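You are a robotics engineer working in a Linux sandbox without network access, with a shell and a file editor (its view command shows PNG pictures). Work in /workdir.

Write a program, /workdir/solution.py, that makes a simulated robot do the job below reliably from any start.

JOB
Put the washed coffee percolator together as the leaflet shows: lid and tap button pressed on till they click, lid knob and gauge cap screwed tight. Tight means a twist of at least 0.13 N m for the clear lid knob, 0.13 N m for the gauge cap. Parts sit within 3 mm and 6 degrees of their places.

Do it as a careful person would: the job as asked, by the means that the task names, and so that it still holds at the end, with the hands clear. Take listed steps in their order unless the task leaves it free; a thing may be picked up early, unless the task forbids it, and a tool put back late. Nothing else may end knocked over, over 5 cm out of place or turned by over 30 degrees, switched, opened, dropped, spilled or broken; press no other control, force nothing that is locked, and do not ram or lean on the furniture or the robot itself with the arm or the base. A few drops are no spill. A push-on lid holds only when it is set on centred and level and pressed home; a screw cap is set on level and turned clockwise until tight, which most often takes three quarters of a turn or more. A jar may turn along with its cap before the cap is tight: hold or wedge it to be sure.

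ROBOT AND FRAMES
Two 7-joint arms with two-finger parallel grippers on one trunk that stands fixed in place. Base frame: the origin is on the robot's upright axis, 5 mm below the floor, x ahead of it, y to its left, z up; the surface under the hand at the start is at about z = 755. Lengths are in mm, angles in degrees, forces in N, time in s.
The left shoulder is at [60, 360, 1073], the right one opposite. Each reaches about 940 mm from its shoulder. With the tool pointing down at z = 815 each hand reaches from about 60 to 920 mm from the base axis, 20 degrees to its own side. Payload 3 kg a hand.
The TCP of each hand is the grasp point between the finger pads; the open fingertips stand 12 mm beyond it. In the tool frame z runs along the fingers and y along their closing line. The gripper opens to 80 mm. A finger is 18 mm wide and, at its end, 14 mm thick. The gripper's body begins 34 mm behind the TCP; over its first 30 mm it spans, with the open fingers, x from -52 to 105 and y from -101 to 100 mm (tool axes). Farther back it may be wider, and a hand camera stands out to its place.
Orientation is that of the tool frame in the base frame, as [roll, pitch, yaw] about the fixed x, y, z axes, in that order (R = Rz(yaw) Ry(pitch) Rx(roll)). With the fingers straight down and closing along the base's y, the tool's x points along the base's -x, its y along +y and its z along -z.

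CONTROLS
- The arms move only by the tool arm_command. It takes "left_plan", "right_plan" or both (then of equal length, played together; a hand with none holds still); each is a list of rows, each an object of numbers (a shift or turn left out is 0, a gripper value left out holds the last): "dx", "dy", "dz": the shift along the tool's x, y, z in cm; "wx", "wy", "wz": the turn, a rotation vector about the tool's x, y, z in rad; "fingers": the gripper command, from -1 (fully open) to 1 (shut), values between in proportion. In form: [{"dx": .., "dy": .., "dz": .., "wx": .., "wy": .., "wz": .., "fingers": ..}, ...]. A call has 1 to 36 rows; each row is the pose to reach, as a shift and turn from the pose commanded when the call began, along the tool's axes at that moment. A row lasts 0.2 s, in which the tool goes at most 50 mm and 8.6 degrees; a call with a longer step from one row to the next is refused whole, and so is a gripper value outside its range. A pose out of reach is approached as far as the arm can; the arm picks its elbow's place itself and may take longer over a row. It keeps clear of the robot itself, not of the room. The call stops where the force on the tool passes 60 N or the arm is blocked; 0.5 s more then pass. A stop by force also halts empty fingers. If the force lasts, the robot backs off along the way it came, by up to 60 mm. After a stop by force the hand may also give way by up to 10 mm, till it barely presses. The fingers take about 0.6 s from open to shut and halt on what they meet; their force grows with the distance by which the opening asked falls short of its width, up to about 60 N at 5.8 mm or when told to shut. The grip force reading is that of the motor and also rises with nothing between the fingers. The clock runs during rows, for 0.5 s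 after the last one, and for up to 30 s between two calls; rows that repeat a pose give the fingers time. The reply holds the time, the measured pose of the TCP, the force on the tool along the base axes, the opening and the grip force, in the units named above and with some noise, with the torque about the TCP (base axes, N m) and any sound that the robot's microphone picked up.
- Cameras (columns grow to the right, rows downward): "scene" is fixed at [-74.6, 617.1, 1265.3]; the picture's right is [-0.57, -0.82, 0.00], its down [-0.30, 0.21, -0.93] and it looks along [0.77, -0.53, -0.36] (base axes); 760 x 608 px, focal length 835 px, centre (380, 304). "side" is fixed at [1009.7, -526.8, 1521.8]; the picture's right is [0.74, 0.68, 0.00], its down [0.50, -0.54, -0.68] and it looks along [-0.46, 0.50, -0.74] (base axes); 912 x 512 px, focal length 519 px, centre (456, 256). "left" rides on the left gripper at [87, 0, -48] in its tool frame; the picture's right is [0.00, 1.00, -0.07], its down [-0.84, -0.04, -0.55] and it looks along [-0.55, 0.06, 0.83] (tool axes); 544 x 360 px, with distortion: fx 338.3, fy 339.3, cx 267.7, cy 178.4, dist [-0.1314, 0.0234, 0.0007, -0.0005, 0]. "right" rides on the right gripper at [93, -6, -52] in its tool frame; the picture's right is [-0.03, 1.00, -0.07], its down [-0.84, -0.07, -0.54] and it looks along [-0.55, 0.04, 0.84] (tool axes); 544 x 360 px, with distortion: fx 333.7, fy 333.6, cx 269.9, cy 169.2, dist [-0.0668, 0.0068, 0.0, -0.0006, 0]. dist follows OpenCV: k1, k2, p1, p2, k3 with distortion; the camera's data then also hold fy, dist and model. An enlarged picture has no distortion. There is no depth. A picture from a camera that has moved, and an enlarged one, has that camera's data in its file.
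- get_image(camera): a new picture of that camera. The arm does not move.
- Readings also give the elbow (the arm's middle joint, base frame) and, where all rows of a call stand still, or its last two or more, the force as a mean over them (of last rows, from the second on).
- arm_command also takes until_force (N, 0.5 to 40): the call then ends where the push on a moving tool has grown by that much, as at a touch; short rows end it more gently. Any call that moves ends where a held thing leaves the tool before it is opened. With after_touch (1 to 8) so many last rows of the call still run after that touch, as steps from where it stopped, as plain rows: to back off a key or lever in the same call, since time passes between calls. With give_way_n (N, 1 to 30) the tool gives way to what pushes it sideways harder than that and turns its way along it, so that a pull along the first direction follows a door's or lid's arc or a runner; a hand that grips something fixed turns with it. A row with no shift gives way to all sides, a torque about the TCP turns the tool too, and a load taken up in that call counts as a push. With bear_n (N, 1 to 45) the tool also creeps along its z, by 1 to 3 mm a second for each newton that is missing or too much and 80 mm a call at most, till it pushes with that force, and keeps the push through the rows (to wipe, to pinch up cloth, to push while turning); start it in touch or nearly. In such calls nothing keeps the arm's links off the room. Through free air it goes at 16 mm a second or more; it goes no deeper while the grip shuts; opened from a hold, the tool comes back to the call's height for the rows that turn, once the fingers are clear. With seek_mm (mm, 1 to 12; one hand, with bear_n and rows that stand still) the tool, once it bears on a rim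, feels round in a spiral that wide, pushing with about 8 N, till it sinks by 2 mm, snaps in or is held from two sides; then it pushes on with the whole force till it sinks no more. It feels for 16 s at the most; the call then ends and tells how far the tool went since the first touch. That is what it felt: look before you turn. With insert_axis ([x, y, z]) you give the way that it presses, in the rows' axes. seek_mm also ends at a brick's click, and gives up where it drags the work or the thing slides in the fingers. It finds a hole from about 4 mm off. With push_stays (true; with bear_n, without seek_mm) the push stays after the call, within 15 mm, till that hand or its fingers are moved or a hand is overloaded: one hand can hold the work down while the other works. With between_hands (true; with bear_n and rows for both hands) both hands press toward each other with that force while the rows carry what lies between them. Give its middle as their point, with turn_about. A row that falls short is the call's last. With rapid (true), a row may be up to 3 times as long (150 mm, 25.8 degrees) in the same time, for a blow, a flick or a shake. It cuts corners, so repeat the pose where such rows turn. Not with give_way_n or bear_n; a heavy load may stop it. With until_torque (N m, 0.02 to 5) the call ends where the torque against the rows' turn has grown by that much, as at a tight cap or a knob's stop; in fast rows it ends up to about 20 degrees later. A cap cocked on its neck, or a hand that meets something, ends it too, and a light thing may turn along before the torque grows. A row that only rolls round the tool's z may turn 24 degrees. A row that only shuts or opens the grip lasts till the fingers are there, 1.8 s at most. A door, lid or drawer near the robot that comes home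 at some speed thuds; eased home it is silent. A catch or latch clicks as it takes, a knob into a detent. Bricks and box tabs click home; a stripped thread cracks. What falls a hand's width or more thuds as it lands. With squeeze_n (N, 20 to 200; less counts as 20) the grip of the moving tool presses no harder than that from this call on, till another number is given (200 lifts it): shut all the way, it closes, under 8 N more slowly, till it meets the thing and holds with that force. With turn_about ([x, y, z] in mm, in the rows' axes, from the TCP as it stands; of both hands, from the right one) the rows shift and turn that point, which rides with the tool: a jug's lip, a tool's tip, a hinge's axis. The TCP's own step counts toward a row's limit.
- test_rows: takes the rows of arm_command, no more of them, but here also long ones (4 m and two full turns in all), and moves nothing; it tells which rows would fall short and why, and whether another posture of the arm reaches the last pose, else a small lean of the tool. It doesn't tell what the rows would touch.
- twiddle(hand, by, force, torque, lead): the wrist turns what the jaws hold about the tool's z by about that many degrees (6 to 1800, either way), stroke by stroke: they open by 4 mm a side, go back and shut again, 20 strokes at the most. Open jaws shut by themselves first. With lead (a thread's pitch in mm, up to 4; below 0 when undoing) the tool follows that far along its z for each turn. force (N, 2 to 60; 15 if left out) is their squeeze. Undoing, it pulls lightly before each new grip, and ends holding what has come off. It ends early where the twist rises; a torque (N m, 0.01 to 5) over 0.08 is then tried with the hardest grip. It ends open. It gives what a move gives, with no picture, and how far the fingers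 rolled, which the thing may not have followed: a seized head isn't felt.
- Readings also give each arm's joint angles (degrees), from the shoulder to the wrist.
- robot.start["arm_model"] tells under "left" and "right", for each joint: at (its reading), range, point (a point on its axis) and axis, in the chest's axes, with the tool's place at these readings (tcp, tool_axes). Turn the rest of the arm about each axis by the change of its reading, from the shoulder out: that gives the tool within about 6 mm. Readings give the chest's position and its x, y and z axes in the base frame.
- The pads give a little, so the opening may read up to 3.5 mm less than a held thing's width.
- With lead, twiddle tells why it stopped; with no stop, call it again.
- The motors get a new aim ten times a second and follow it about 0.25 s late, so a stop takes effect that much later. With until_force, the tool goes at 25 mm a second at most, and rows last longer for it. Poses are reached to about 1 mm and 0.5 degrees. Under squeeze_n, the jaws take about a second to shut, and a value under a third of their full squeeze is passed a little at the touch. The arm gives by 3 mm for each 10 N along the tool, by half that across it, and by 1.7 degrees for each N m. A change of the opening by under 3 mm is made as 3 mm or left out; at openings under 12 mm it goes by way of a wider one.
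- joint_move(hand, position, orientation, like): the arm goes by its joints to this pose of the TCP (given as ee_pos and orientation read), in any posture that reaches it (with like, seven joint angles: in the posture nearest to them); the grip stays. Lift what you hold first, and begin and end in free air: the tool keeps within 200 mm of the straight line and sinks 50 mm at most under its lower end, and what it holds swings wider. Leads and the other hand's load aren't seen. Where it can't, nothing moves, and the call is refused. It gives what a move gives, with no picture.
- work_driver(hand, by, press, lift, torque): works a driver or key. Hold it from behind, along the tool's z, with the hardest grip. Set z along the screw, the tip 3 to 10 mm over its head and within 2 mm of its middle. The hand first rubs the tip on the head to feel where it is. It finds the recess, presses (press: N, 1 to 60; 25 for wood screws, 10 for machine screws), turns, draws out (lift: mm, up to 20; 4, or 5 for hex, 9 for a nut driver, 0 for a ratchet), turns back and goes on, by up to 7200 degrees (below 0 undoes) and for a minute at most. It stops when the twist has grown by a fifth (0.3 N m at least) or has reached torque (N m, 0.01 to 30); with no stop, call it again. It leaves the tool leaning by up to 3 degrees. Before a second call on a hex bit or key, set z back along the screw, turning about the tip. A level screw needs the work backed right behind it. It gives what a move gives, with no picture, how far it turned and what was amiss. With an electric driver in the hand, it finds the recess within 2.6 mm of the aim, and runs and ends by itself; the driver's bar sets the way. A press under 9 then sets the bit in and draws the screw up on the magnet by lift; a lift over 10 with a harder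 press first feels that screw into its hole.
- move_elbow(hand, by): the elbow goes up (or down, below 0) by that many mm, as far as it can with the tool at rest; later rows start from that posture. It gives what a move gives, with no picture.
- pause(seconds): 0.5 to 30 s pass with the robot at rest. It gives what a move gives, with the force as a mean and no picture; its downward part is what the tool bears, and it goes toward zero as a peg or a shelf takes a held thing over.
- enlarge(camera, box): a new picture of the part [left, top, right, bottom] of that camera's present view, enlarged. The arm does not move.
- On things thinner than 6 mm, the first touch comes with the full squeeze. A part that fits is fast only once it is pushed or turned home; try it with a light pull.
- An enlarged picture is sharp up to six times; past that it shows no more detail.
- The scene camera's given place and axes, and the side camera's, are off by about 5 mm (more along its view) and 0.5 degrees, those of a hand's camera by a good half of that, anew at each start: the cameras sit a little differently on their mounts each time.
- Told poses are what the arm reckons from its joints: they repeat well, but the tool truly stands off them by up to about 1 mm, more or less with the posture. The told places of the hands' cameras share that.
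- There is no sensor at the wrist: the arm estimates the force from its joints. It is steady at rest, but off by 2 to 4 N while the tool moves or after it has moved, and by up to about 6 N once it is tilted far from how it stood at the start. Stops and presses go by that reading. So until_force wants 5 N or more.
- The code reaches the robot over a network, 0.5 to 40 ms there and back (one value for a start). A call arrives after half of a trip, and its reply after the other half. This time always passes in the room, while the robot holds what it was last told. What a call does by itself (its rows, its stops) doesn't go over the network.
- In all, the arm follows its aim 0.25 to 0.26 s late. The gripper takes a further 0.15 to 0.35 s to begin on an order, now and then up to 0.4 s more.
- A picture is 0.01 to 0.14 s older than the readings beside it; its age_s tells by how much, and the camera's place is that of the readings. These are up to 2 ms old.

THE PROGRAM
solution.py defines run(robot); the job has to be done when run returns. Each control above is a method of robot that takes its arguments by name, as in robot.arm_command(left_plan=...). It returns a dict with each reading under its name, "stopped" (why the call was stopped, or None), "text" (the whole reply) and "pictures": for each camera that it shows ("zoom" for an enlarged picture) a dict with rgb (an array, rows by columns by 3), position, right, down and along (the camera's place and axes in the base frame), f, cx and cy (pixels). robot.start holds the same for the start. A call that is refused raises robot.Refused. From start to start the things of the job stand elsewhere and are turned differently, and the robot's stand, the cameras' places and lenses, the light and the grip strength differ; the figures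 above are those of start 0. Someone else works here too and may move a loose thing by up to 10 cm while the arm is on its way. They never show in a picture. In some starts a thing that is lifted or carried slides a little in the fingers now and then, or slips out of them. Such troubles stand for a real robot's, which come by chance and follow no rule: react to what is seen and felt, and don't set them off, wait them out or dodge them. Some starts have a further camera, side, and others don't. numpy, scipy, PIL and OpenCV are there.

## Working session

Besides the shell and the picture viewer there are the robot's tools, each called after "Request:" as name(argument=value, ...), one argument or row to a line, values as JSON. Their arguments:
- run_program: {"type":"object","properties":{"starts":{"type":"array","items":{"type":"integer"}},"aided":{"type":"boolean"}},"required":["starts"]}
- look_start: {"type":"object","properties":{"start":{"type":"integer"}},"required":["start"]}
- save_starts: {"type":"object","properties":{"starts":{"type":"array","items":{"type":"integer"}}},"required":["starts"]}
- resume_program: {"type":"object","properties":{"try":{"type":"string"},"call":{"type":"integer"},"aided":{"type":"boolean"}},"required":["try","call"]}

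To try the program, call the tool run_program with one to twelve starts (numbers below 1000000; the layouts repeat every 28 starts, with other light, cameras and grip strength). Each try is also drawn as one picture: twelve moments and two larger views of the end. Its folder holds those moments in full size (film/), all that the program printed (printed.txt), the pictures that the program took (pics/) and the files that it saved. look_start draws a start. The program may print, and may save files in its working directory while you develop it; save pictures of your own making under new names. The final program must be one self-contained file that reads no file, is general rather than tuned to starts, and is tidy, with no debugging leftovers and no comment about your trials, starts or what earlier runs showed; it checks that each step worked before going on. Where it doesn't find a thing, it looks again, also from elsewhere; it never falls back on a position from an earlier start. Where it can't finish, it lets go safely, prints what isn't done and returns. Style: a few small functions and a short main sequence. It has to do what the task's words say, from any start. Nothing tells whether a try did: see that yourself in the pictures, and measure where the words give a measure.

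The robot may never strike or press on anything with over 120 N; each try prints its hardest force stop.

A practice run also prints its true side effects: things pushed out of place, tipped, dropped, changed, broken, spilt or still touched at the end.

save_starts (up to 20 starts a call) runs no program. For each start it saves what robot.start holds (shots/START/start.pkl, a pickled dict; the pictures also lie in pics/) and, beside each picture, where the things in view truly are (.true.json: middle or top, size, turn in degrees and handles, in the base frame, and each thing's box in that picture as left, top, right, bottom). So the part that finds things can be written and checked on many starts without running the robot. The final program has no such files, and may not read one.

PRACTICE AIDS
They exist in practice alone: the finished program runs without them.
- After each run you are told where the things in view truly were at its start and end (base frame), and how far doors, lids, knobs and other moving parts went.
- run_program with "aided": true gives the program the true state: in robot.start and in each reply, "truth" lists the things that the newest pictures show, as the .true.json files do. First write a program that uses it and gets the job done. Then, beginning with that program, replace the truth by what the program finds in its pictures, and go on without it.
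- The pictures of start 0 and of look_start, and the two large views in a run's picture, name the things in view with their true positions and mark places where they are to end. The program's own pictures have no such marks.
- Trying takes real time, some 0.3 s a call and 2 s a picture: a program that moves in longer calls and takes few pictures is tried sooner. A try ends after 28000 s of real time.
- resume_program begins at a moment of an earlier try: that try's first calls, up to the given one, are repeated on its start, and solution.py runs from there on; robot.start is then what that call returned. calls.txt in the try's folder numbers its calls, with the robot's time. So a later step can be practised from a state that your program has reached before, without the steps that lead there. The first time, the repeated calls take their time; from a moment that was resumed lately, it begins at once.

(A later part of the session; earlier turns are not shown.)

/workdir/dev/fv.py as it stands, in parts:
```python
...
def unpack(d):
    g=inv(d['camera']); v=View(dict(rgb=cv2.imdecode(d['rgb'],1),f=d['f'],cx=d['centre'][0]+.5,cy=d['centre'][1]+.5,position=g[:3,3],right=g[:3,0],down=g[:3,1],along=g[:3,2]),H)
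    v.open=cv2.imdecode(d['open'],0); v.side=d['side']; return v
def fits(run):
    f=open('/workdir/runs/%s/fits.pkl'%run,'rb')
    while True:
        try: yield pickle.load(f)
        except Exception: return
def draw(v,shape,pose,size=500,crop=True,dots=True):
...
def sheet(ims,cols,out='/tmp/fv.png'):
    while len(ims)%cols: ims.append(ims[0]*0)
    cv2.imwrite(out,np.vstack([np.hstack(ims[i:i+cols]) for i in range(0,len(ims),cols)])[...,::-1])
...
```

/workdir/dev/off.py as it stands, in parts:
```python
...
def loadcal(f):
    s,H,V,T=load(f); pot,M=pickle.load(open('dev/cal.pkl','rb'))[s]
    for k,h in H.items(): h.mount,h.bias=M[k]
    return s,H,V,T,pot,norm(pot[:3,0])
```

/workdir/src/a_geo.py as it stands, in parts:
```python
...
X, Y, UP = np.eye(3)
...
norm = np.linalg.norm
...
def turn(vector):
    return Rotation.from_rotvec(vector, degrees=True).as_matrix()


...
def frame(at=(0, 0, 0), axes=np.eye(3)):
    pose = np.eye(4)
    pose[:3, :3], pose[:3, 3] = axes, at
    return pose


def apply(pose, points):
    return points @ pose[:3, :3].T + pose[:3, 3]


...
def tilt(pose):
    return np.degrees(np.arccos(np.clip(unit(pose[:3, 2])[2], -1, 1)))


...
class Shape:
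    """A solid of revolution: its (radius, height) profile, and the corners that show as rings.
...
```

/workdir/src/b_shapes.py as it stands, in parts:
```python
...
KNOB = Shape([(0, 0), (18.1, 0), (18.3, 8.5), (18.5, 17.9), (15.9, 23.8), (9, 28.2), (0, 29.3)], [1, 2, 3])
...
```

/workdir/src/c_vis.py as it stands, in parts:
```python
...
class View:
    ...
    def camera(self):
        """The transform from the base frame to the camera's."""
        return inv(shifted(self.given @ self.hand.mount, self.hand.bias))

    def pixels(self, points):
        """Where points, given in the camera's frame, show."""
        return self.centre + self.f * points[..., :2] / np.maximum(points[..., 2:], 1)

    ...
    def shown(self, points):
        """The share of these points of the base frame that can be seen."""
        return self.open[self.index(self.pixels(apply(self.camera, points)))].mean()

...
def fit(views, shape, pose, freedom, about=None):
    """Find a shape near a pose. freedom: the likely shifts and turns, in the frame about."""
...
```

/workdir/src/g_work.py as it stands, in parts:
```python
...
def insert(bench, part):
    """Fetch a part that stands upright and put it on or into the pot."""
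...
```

```bash
cd /workdir; grep -v -e search -e check_pot runs/018_start0/log.txt | sed -n 8,60p | cut -c1-200; python3 dev/fv.py 018_start0 $(grep 'take_hold KNOB' runs/018_start0/log.txt | head -3 | sed 's/#\([0-9]*\).*/\1/')
```

```text
#23 t325  fit see_load LID [0.55] d [-0.28 -0.02 -0.13] at [667.4  13.4 996.3] tilt 0.1 true [668.0, 14.0, 996.0] tilt 1 z[979.0, 1013.0] yaw -117.0
#23 t325  load [ 5.18  0.02 24.26] [-0.2  -0.   -0.94]
#24 t325  fit insert RIM [0.62] d [-0.16 -0.14  0.  ] at [666.6  13.  955.3] tilt 0.0 
#28 t331    right {'until_force': 6} [666.8  13.5 974.7] yaw 62 F [-1.7, -0.4, 3.6] Tz -0.09 w 38.4 
#34 t338  pot [667.55  13.54 754.96] S 0.960 face 167.0 true [666.77  13.51] 755.0 167.0
#41 t348  fit take_hold LID [0.67 0.64] d [-1.18 -0.   -0.21] at [666.4  13.5 965.1] tilt 0.4 true [667.0, 14.0, 966.0] tilt 0 z[950.0, 981.0] yaw -117.0
#43 t351    left {'until_force': 6} [666.5  13.2 973.1] yaw -73 F [0.8, -0.7, 1.9] Tz 0.32 w 55.5 
#44 t353    left {'squeeze_n': 50} [666.5  13.4 973.1] yaw -73 F [1.5, -0.8, 0.8] Tz 0.36 w 37.5 
#45 t357    left {'bear_n': 45} [667.1  13.4 971.7] yaw -73 F [-12.3, 9.3, 45.5] Tz 0.18 w 37.5 ['heard: snap']
#45 t357 [('stopped', None), ('t', 356.6), ('heard', 'snap'), ('pictures', {})]
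#53 t368  fit shows_at LID [0.71] d [-0.39 -0.29 -0.75] at [667.2  13.2 963.3] tilt 0.0 true [667.0, 14.0, 964.0] tilt 0 z[948.0, 980.0] yaw -117.0
#53 t368  done true [667.0, 14.0, 964.0] tilt 0 z[948.0, 980.0] yaw -117.0
#53 t368 == lid knob 
#56 t371  pot [667.09  13.3  754.96] S 0.960 face 166.5 true [667.77  13.51] 755.0 167.0
#56 t371   plan_pick right risk 1.71 [ 640.78 -216.39  773.24] [-32.11   2.33  17.85] up [  0.   0. 281.]
#62 t381  fit take_hold KNOB [0.29 0.26] d [ 3.41 -3.04 -0.72] at [ 644.2 -219.   771.4] tilt 15.9 true [641.0, -216.0, 774.0] tilt 0 z[760.0, 788.0] yaw -79.0
#62 t381 !! TROUBLE the lid knob is not where it was seen @ ['insert', 'pick', 'take_hold', 'need'] true [641.0, -216.0, 774.0] tilt 0 z[760.0, 788.0] yaw -79.0
#65 t387 == lid knob again
#68 t390  pot [666.98  13.15 754.96] S 0.960 face 166.5 true [667.77  13.51] 755.0 167.0
#70 t393  fit shows_at KNOB [0.3] d [-0.81 -2.35 -5.96] at [666.2  10.8 987.4] tilt 0.0 true [641.0, -216.0, 774.0] tilt 0 z[760.0, 788.0] yaw -79.0
#73 t398  fit shows_at KNOB [0.32] d [-1.74  1.79 -5.75] at [665.2  14.9 987.6] tilt 0.0 true [641.0, -216.0, 774.0] tilt 0 z[760.0, 788.0] yaw -79.0
#75 t399  fit shows_at KNOB [0.33] d [ 0.05  1.07 -2.07] at [667.   14.2 984.7] tilt 0.0 true [641.0, -216.0, 774.0] tilt 0 z[760.0, 788.0] yaw -79.0
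#78 t402  pot [667.24  13.23 754.96] S 0.960 face 166.5 true [667.77  13.51] 755.0 167.0
#83 t411    right {'until_force': 6} [646.5 -72.5 923.7] yaw 77 F [-1.6, 0.9, -1.1] Tz -0.18 w 73.5 
#85 t414    right {'squeeze_n': 40} [646.5 -73.4 924.1] yaw 76 F [-1.9, -1.1, -2.0] Tz -0.17 w 51.5 
#91 t421  fit take_hold KNOB [0.28 0.3 ] d [-8.87 -1.12 -2.64] at [658.4  12.1 990.7] tilt 3.4 true [641.0, -216.0, 774.0] tilt 0 z[760.0, 788.0] yaw -79.0
#91 t421 !! TROUBLE the lid knob is not where it was seen @ ['fasten', 'take_hold', 'need'] true [641.0, -216.0, 774.0] tilt 0 z[760.0, 788.0] yaw -79.0
#95 t428 == lid knob again
#99 t433  pot [662.76  13.68 754.96] S 0.960 face 162.0 true [663.2   13.46] 755.0 162.0
#101 t436  fit shows_at KNOB [0.31] d [-0.94 -2.68 -5.68] at [661.8  11.  987.7] tilt 0.0 true [641.0, -216.0, 774.0] tilt 0 z[760.0, 788.0] yaw -79.0
#104 t441  fit shows_at KNOB [0.32] d [-1.44  1.56 -5.96] at [661.3  15.2 987.4] tilt 0.0 true [641.0, -216.0, 774.0] tilt 0 z[760.0, 788.0] yaw -79.0
#106 t442  fit shows_at KNOB [0.33] d [ 0.05  0.97 -2.1 ] at [662.8  14.6 984.6] tilt 0.0 true [641.0, -216.0, 774.0] tilt 0 z[760.0, 788.0] yaw -79.0
#109 t445  pot [662.81  13.39 754.96] S 0.960 face 162.0 true [663.2   13.46] 755.0 162.0
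#114 t454    right {'until_force': 6} [635.6 -70.  923.8] yaw 72 F [-1.2, 1.4, -0.7] Tz -0.08 w 74.4 
#117 t459    right {'squeeze_n': 40} [635.  -71.  924.2] yaw 72 F [-2.0, 0.1, -0.6] Tz -0.15 w 51.5 
#123 t465  fit take_hold KNOB [0.22 0.33] d [-10.99  -0.08  -0.67] at [651.8  13.3 992.7] tilt 0.3 true [641.0, -216.0, 774.0] tilt 0 z[760.0, 788.0] yaw -79.0
#123 t465 !! TROUBLE the lid knob is not where it was seen @ ['fasten', 'take_hold', 'need'] true [641.0, -216.0, 774.0] tilt 0 z[760.0, 788.0] yaw -79.0
#127 t472 == lid knob again
#131 t477  pot [657.8   14.48 754.96] S 0.960 face 157.5 true [658.62  14.86] 755.0 158.0
#133 t480  fit shows_at KNOB [0.29] d [-1.36 -2.36 -5.5 ] at [656.4  12.1 987.9] tilt 0.0 true [641.0, -216.0, 774.0] tilt 0 z[760.0, 788.0] yaw -79.0
#136 t485  fit shows_at KNOB [0.23] d [-0.53  2.34 -3.4 ] at [657.3  16.8 990. ] tilt 0.0 true [641.0, -216.0, 774.0] tilt 0 z[760.0, 788.0] yaw -79.0
#138 t486  fit shows_at KNOB [0.35] d [ 0.04  1.35 -2.  ] at [657.8  15.8 984.7] tilt 0.0 true [641.0, -216.0, 774.0] tilt 0 z[760.0, 788.0] yaw -79.0
#141 t488  pot [658.1   14.38 754.96] S 0.960 face 157.5 true [658.62  14.86] 755.0 158.0
#146 t498    right {'until_force': 6} [624.5 -67.2 923.6] yaw 68 F [-0.6, 0.7, -2.8] Tz -0.13 w 74.4 
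#150 t504    right {'squeeze_n': 40} [624.5 -67.5 924.1] yaw 67 F [-1.4, -0.4, -2.5] Tz 0.08 w 51.5 
#156 t510  fit take_hold KNOB [0.2  0.32] d [-11.05   0.39  -0.15] at [647.1  14.8 993.2] tilt 0.1 true [641.0, -216.0, 774.0] tilt 0 z[760.0, 788.0] yaw -79.0
#156 t510 !! TROUBLE the lid knob is not where it was seen @ ['fasten', 'take_hold', 'need'] true [641.0, -216.0, 774.0] tilt 0 z[760.0, 788.0] yaw -79.0
#160 t517 == lid knob again
#164 t522  pot [653.73  15.46 754.96] S 0.960 face 153.5 true [653.73  15.93] 755.0 153.0
#166 t524  fit shows_at KNOB [0.3] d [-0.62 -2.2  -6.57] at [653.1  13.3 986.8] tilt 0.0 true [641.0, -216.0, 774.0] tilt 0 z[760.0, 788.0] yaw -79.0
#169 t529  fit shows_at KNOB [0.33] d [-1.51  1.95 -6.5 ] at [652.2  17.4 986.9] tilt 0.0 true [641.0, -216.0, 774.0] tilt 0 z[760.0, 788.0] yaw -79.0
#171 t530  fit shows_at KNOB [0.35] d [-0.58  1.21 -2.24] at [653.1  16.7 984.5] tilt 0.0 true [641.0, -216.0, 774.0] tilt 0 z[760.0, 788.0] yaw -79.0
#174 t533  pot [653.71  15.89 754.96] S 0.960 face 153.5 true [653.73  15.93] 755.0 153.0
```

View /tmp/fv.png

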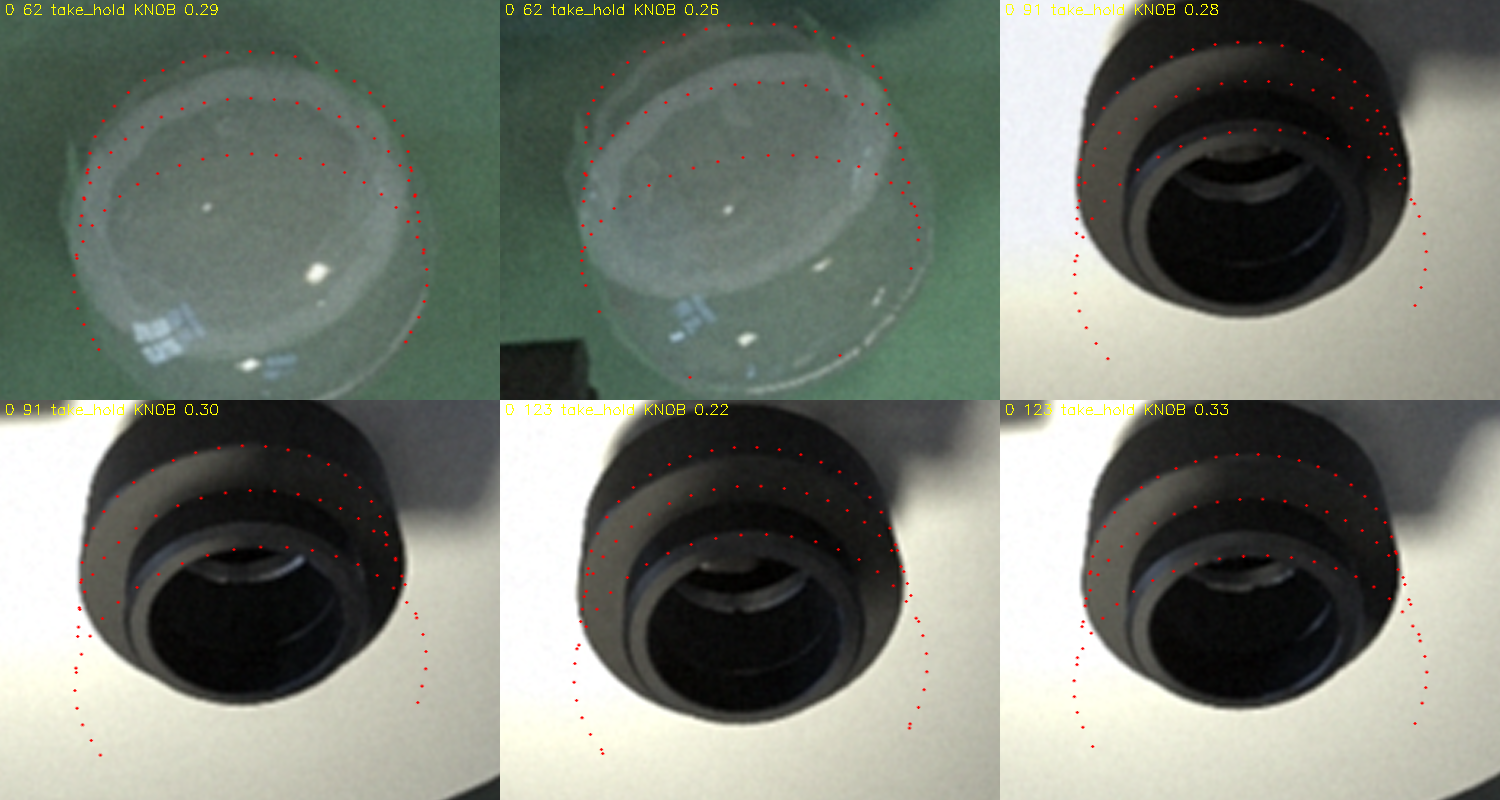

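```bash
cd /workdir; cat > dev/t12.py <<'E'
import sys; sys.path.insert(0,'dev'); from fv import *
ims=[]
for run in '016_start0','016_start21':
    F=[f for f in fits(run) if f[1]=='check_pot' and f[2]=='RIM'][0]
    for d in F[3]:
        v=unpack(d); im=cv2.resize(v.rgb,None,fx=1.3,fy=1.3,interpolation=cv2.INTER_CUBIC)
        for sg in 1,-1:
            pts=np.array([(-24,64,176),(-24,97,176),(24,97,176),(24,64,176)])*[1,sg,1]
            px=v.pixels(apply(v.camera@F[7],pts))
            cv2.polylines(im,[np.int32(((px+.5)*1.3-.5)*16)],False,(255,0,0),1,cv2.LINE_AA,4)
        ims.append(im)
print(im.shape); sheet(ims,2)
E
python3 dev/t12.py;  grep -v -e search -e check_pot runs/018_start0/log.txt | tail -14 | cut -c1-200
```

```text
(465, 707, 3)
#166 t524  fit shows_at KNOB [0.3] d [-0.62 -2.2  -6.57] at [653.1  13.3 986.8] tilt 0.0 true [641.0, -216.0, 774.0] tilt 0 z[760.0, 788.0] yaw -79.0
#169 t529  fit shows_at KNOB [0.33] d [-1.51  1.95 -6.5 ] at [652.2  17.4 986.9] tilt 0.0 true [641.0, -216.0, 774.0] tilt 0 z[760.0, 788.0] yaw -79.0
#171 t530  fit shows_at KNOB [0.35] d [-0.58  1.21 -2.24] at [653.1  16.7 984.5] tilt 0.0 true [641.0, -216.0, 774.0] tilt 0 z[760.0, 788.0] yaw -79.0
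#174 t533  pot [653.71  15.89 754.96] S 0.960 face 153.5 true [653.73  15.93] 755.0 153.0
#179 t543    right {'until_force': 6} [614.9 -62.9 923.4] yaw 63 F [-0.7, -0.5, -0.8] Tz -0.03 w 74.4 
#183 t548    right {'squeeze_n': 40} [614.4 -63.4 924. ] yaw 63 F [-0.6, -0.9, -2.5] Tz 0.22 w 51.5 
#189 t555  fit take_hold KNOB [0.31 0.3 ] d [-9.33 -1.21 -0.83] at [644.4  14.7 992.5] tilt 0.8 true [641.0, -216.0, 774.0] tilt 0 z[760.0, 788.0] yaw -79.0
#191 t559    left {'until_force': 6} [644.1  14.7 992.5] yaw 18 F [1.0, -0.1, 0.7] Tz 0.36 w 50.8 
#195 t564    left {'squeeze_n': 50} [644.7  13.7 992.6] yaw 18 F [0.9, -0.7, 0.2] Tz 0.17 w 0.0 
#195 t564 !! TROUBLE the fingers missed the lid knob @ ['fasten', 'take_hold', 'need'] true [641.0, -216.0, 774.0] tilt 0 z[760.0, 788.0] yaw -79.0
#199 t571 == lid knob again
#203 t577  pot [649.76  17.37 754.96] S 0.960 face 149.5 true [649.91  17.44] 755.0 149.0
#207 t586    left {'until_force': 6} [585.9  16.8 972.2] yaw -90 F [0.8, 0.4, 3.6] Tz 0.16 w 23.9 ["stopped in row 16 (left hand): the force on the tool changed by as much as was asked; the commanded 
#207 t586 !! TROUBLE something is in the way of the pot's rim @ ['turn_pot', 'need'] true [641.0, -216.0, 774.0] tilt 0 z[760.0, 788.0] yaw -79.0
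```

View /tmp/fv.png

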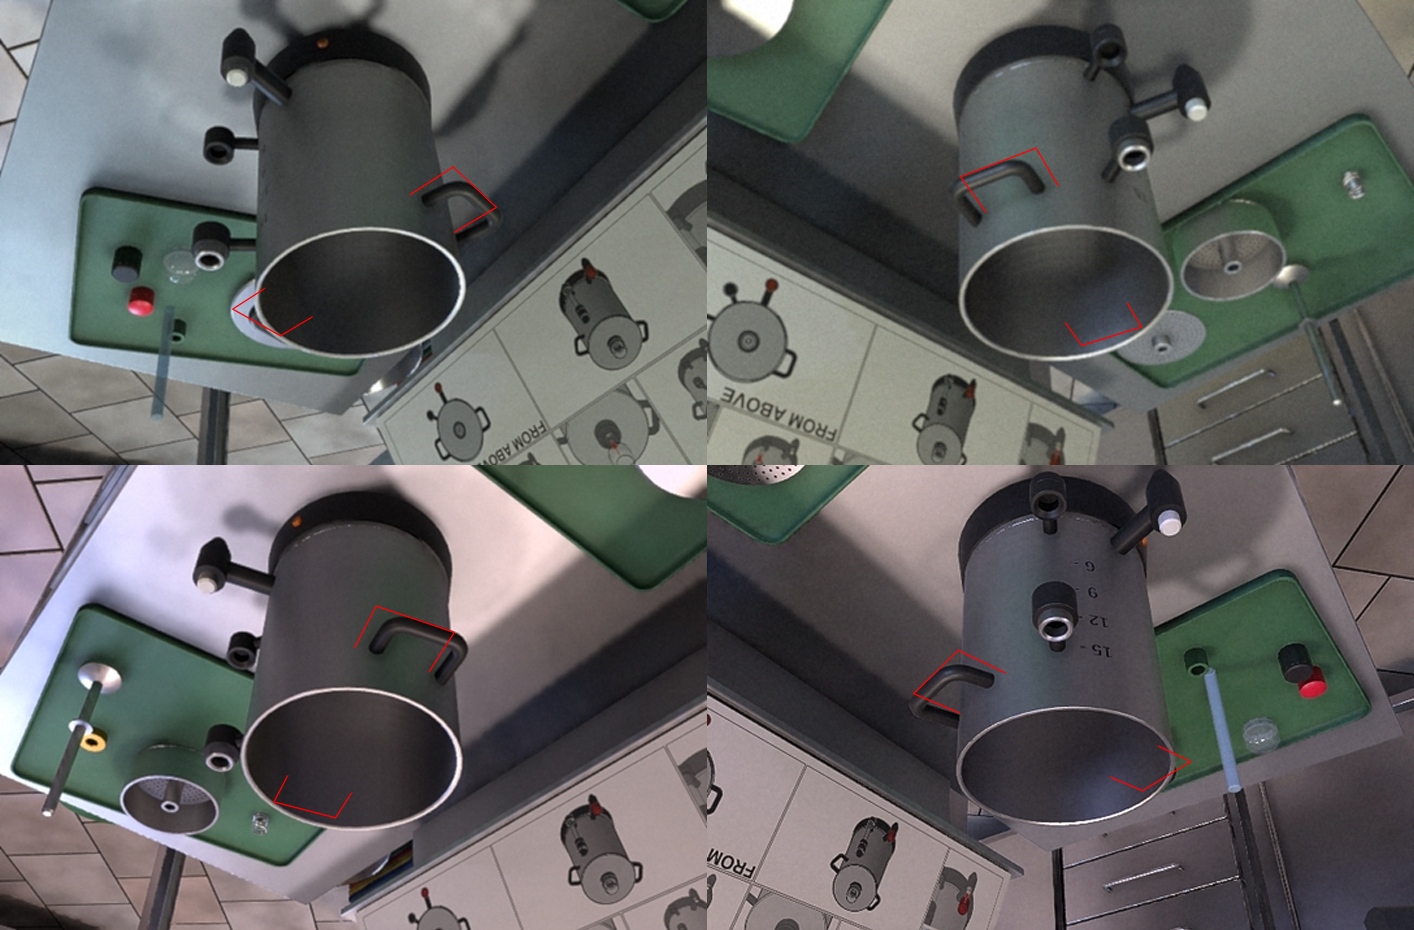

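```bash
cd /workdir; cat > dev/t12.py <<'E'
import sys; sys.path.insert(0,'dev'); from fv import *
ims=[]
for run in '016_start0','016_start21','016_start2':
    F=[f for f in fits(run) if f[1]=='check_pot' and f[2]=='RIM'][0]
    for d,sg in zip(F[3],(-1,1)):
        v=unpack(d)
        pts=np.array([(64,-23,176),(95,-23,176),(95,23,176),(64,23,176)])@turn(sg*96*UP).T
        px=v.pixels(apply(v.camera@F[7],pts)); c=px.mean(0); k=2.5; M=np.array([[k,0,150-k*c[0]],[0,k,150-k*c[1]]])
        im=cv2.warpAffine(v.rgb,M,(300,300),flags=cv2.INTER_CUBIC)
        cv2.polylines(im,[np.int32((px*k+M[:,2])*16)],False,(255,0,0),1,cv2.LINE_AA,4)
        ims.append(im)
sheet(ims,6)
E
python3 dev/t12.py
python3 - <<'E'
import sys; sys.path.insert(0,'dev'); from sub import sub
sub('a','''    lit marks rings whose inside is brighter (1) or darker (-1) than their outside.
    """

    def __init__(self, profile, rings, lit=None):''','''    lit marks rings whose inside is brighter (1) or darker (-1) than their outside. A clear solid hides nothing.
    """

    def __init__(self, profile, rings, lit=None, clear=False):''')
sub('a',"+ .5)], 1)\n","+ .5)], int(not clear))\n")
sub('a',"if z1 - z0 > 2.5 and abs(cosine) < 1:","if z1 > z0 and np.hypot(r1 - r0, z1 - z0) > 2.5 and abs(cosine) < 1:")
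E
cat > dev/t13.py <<'E'
import sys; sys.path.insert(0,'dev'); from off import *
import fv
ims=[]
K=Shape([(15,7.5),(15,0),(18.1, 0), (18.3, 8.5), (18.5, 17.9), (17.6,21),(15.9, 23.8),(12.8,26.4), (9, 28.2), (0, 29.3)], [0,2,3],clear=True)
for f in RUNS[:12]:
    s,H,V,T,pot,S=loadcal(f); t=T['knob']; pose=frame([*t['centre'][:2],t['foot_top_z'][0]],np.eye(3)*S)
    vs=sorted([v for v in V if v.shown(apply(pose,K.cloud))==1],key=lambda v:-v.f/norm(v.given[:3,3]-pose[:3,3]))[:3]
    p,fo=fit(vs,K,pose,[1,1,1]); print(s,fo,(p-pose)[:3,3],fit(vs,KNOB,pose,[1,1,1])[1])
    ims.append(np.uint8(np.clip((fv.draw(vs[0],K,p,250,dots=False)-30.)*1.6,0,255)))
fv.sheet(ims,6,'/tmp/a.png')
a=cv2.imread('/tmp/fv.png'); b=cv2.imread('/tmp/a.png'); cv2.imwrite('/tmp/fv.png',np.vstack([cv2.resize(a,(1500,250)),b]))
E
python3 dev/t13.py
```

```text
6 [0.56 0.54 0.56] [ 0.21 -1.    1.04] [0.52 0.52 0.53]
8 [0.4  0.49 0.38] [ 0.   -0.64  2.22] [0.39 0.53 0.29]
12 [0.4  0.46 0.1 ] [-0.88 -0.55  0.49] [0.31 0.44 0.15]
13 [0.58 0.53 0.3 ] [ 0.23 -0.17  1.72] [0.58 0.55 0.3 ]
15 [0.47 0.47 0.27] [0.63 0.55 0.71] [0.45 0.42 0.28]
16 [0.52 0.61 0.6 ] [0.4  0.2  1.21] [0.55 0.52 0.49]
20 [0.54 0.57 0.39] [-0.44 -0.44  0.72] [0.57 0.53 0.47]
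24 [0.53 0.56 0.57] [0.35 0.63 0.4 ] [0.55 0.54 0.47]
25 [0.52 0.49 0.56] [-0.41 -0.21  1.28] [0.55 0.5  0.51]
29 [0.47 0.54 0.47] [ 0.71 -0.5   0.55] [0.47 0.42 0.49]
31 [0.57 0.55 0.55] [0.66 0.25 1.72] [0.56 0.55 0.51]
32 [0.6  0.56 0.58] [ 0.69 -0.58  0.87] [0.52 0.53 0.57]
```

View /tmp/fv.png

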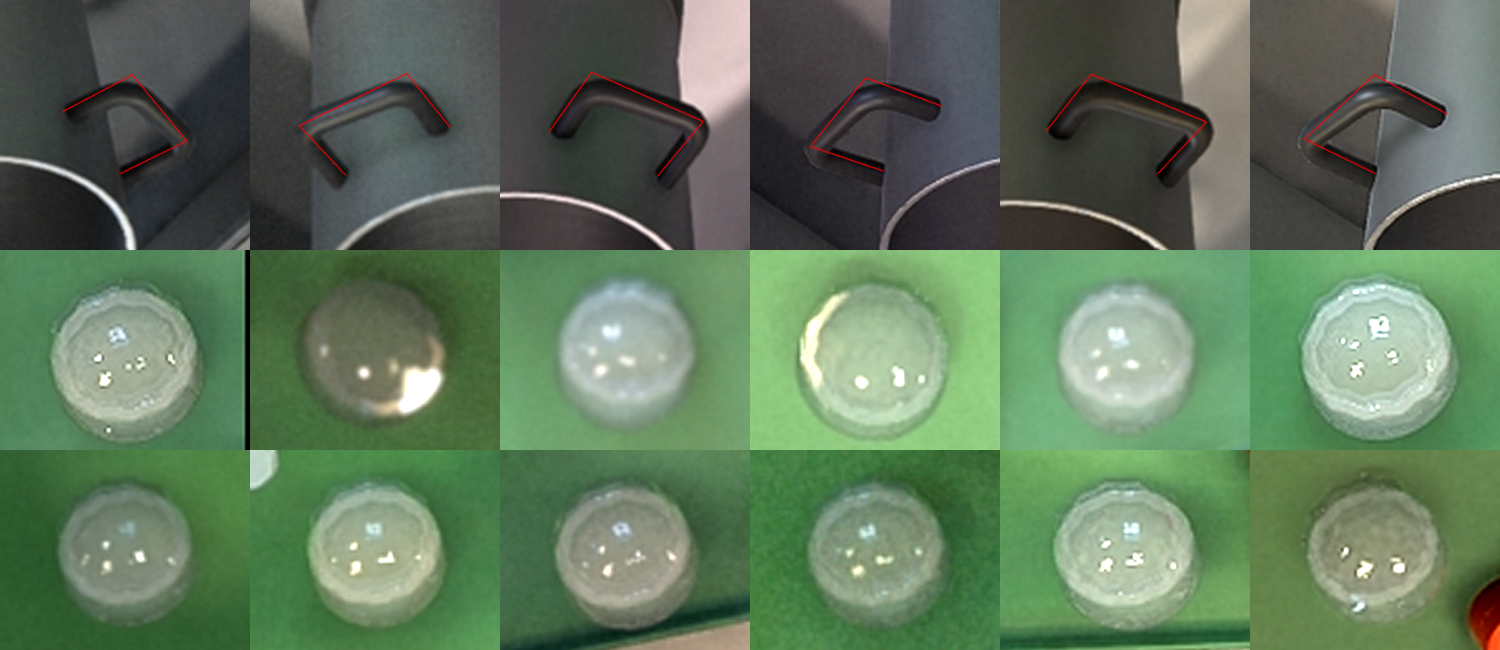

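```bash
cd /workdir; python3 - <<'E'
import sys; sys.path.insert(0,'dev'); from sub import sub
sub('a',"outside. A clear solid hides nothing.","outside.\n    Above the height clear, the solid hides nothing.")
sub('a',"lit=None, clear=False","lit=None, clear=np.inf")
sub('a',"cv2.fillPoly(self.solid, [np.int32(8 * (self.profile - [0, self.low - 2]) + .5)], int(not clear))",
 "cv2.fillPoly(self.solid, [np.int32(8 * (self.profile.clip(0, [np.inf, clear]) - [0, self.low - 2]) + .5)], 1)")
sub('b',"KNOB = Shape([(0, 0), (18.1, 0), (18.3, 8.5), (18.5, 17.9), (15.9, 23.8), (9, 28.2), (0, 29.3)], [1, 2, 3])",
'''KNOB = Shape([(0, 0), (17.8, 0), (18.2, 9.3), (15, 9.3), (18.3, 9.3), (18.5, 17.9), (17.6, 21), (15.9, 23.8),
              (12.8, 26.4), (9, 28.2), (0, 29.3)], [1, 2, 3], clear=9.3)''')
E
cat > dev/t13.py <<'E'
import sys; sys.path.insert(0,'dev'); from off import *
import fv
ims=[]; K=KNOB
for f in RUNS[:12]:
    s,H,V,T,pot,S=loadcal(f); t=T['knob']; pose=frame([*t['centre'][:2],t['foot_top_z'][0]],np.eye(3)*S)
    vs=sorted([v for v in V if v.shown(apply(pose,K.cloud))==1],key=lambda v:-v.f/norm(v.given[:3,3]-pose[:3,3]))[:3]
    p,fo=fit(vs,K,pose,[1,1,1]); p2,f2=fit(vs,K,pose,[1.5,1.5,2.5,5,5,5]); print(s,fo,(p-pose)[:3,3],f2,(p2-pose)[:3,3],tilt(p2))
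    if len(ims)<6: ims.append(fv.draw(vs[0],K,p,300))
F=[f for f in fv.fits('018_start0') if f[0]==62][0]; vs=[fv.unpack(d) for d in F[3]]
pose=frame([641,-216,760],np.eye(3)*.96); p,fo=fit(vs,K,pose,[3,3,2,2,2]); print(p[:3,3],fo,tilt(p))
fv.sheet(ims+[fv.draw(v,K,p,300) for v in vs],4)
E
python3 dev/t13.py
```

```text
6 [0.58 0.56 0.56] [ 0.19 -1.15  0.31] [0.57 0.56 0.57] [ 0.15 -1.31  0.58] 0.2537179700206293
8 [0.43 0.51 0.43] [ 0.03 -0.51  2.02] [0.44 0.53 0.46] [ 0.34 -0.2   2.79] 2.4140475859412414
12 [0.41 0.48 0.12] [-0.97 -0.61 -0.06] [0.42 0.48 0.12] [-1.27 -0.58  0.05] 1.3665903544757816
13 [0.6  0.55 0.32] [ 0.21 -0.15  0.98] [0.58 0.58 0.33] [0.07 0.19 1.53] 1.5166345585619723
15 [0.49 0.51 0.27] [0.53 0.36 0.45] [0.49 0.52 0.25] [0.33 0.43 0.52] 1.2535893481336449
16 [0.53 0.62 0.63] [0.31 0.12 0.76] [0.57 0.62 0.59] [ 0.31 -0.19  1.16] 1.2803870263258097
20 [0.6  0.56 0.44] [-0.39 -0.52 -0.07] [0.6  0.57 0.43] [-0.39 -0.46 -0.09] 0.4764670025844397
24 [0.55 0.6  0.58] [ 0.22  0.37 -0.11] [0.55 0.59 0.58] [ 0.23  0.5  -0.26] 0.30105572936857666
25 [0.6  0.51 0.57] [-0.44 -0.31  0.59] [0.61 0.51 0.57] [-0.35 -0.56  0.8 ] 1.1068958028690745
29 [0.51 0.56 0.49] [ 0.65 -0.64  0.21] [0.48 0.55 0.47] [ 0.89 -0.83  0.31] 1.6849742945880504
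31 [0.63 0.58 0.55] [0.56 0.16 0.89] [0.62 0.57 0.54] [0.74 0.17 1.04] 0.8945440605083573
32 [0.64 0.56 0.6 ] [ 0.45 -0.43  0.28] [0.65 0.56 0.59] [ 0.34 -0.4   0.39] 0.45789224929637323
[ 640.87 -216.54  759.44] [0.49 0.49] 0.4283231214747053
```

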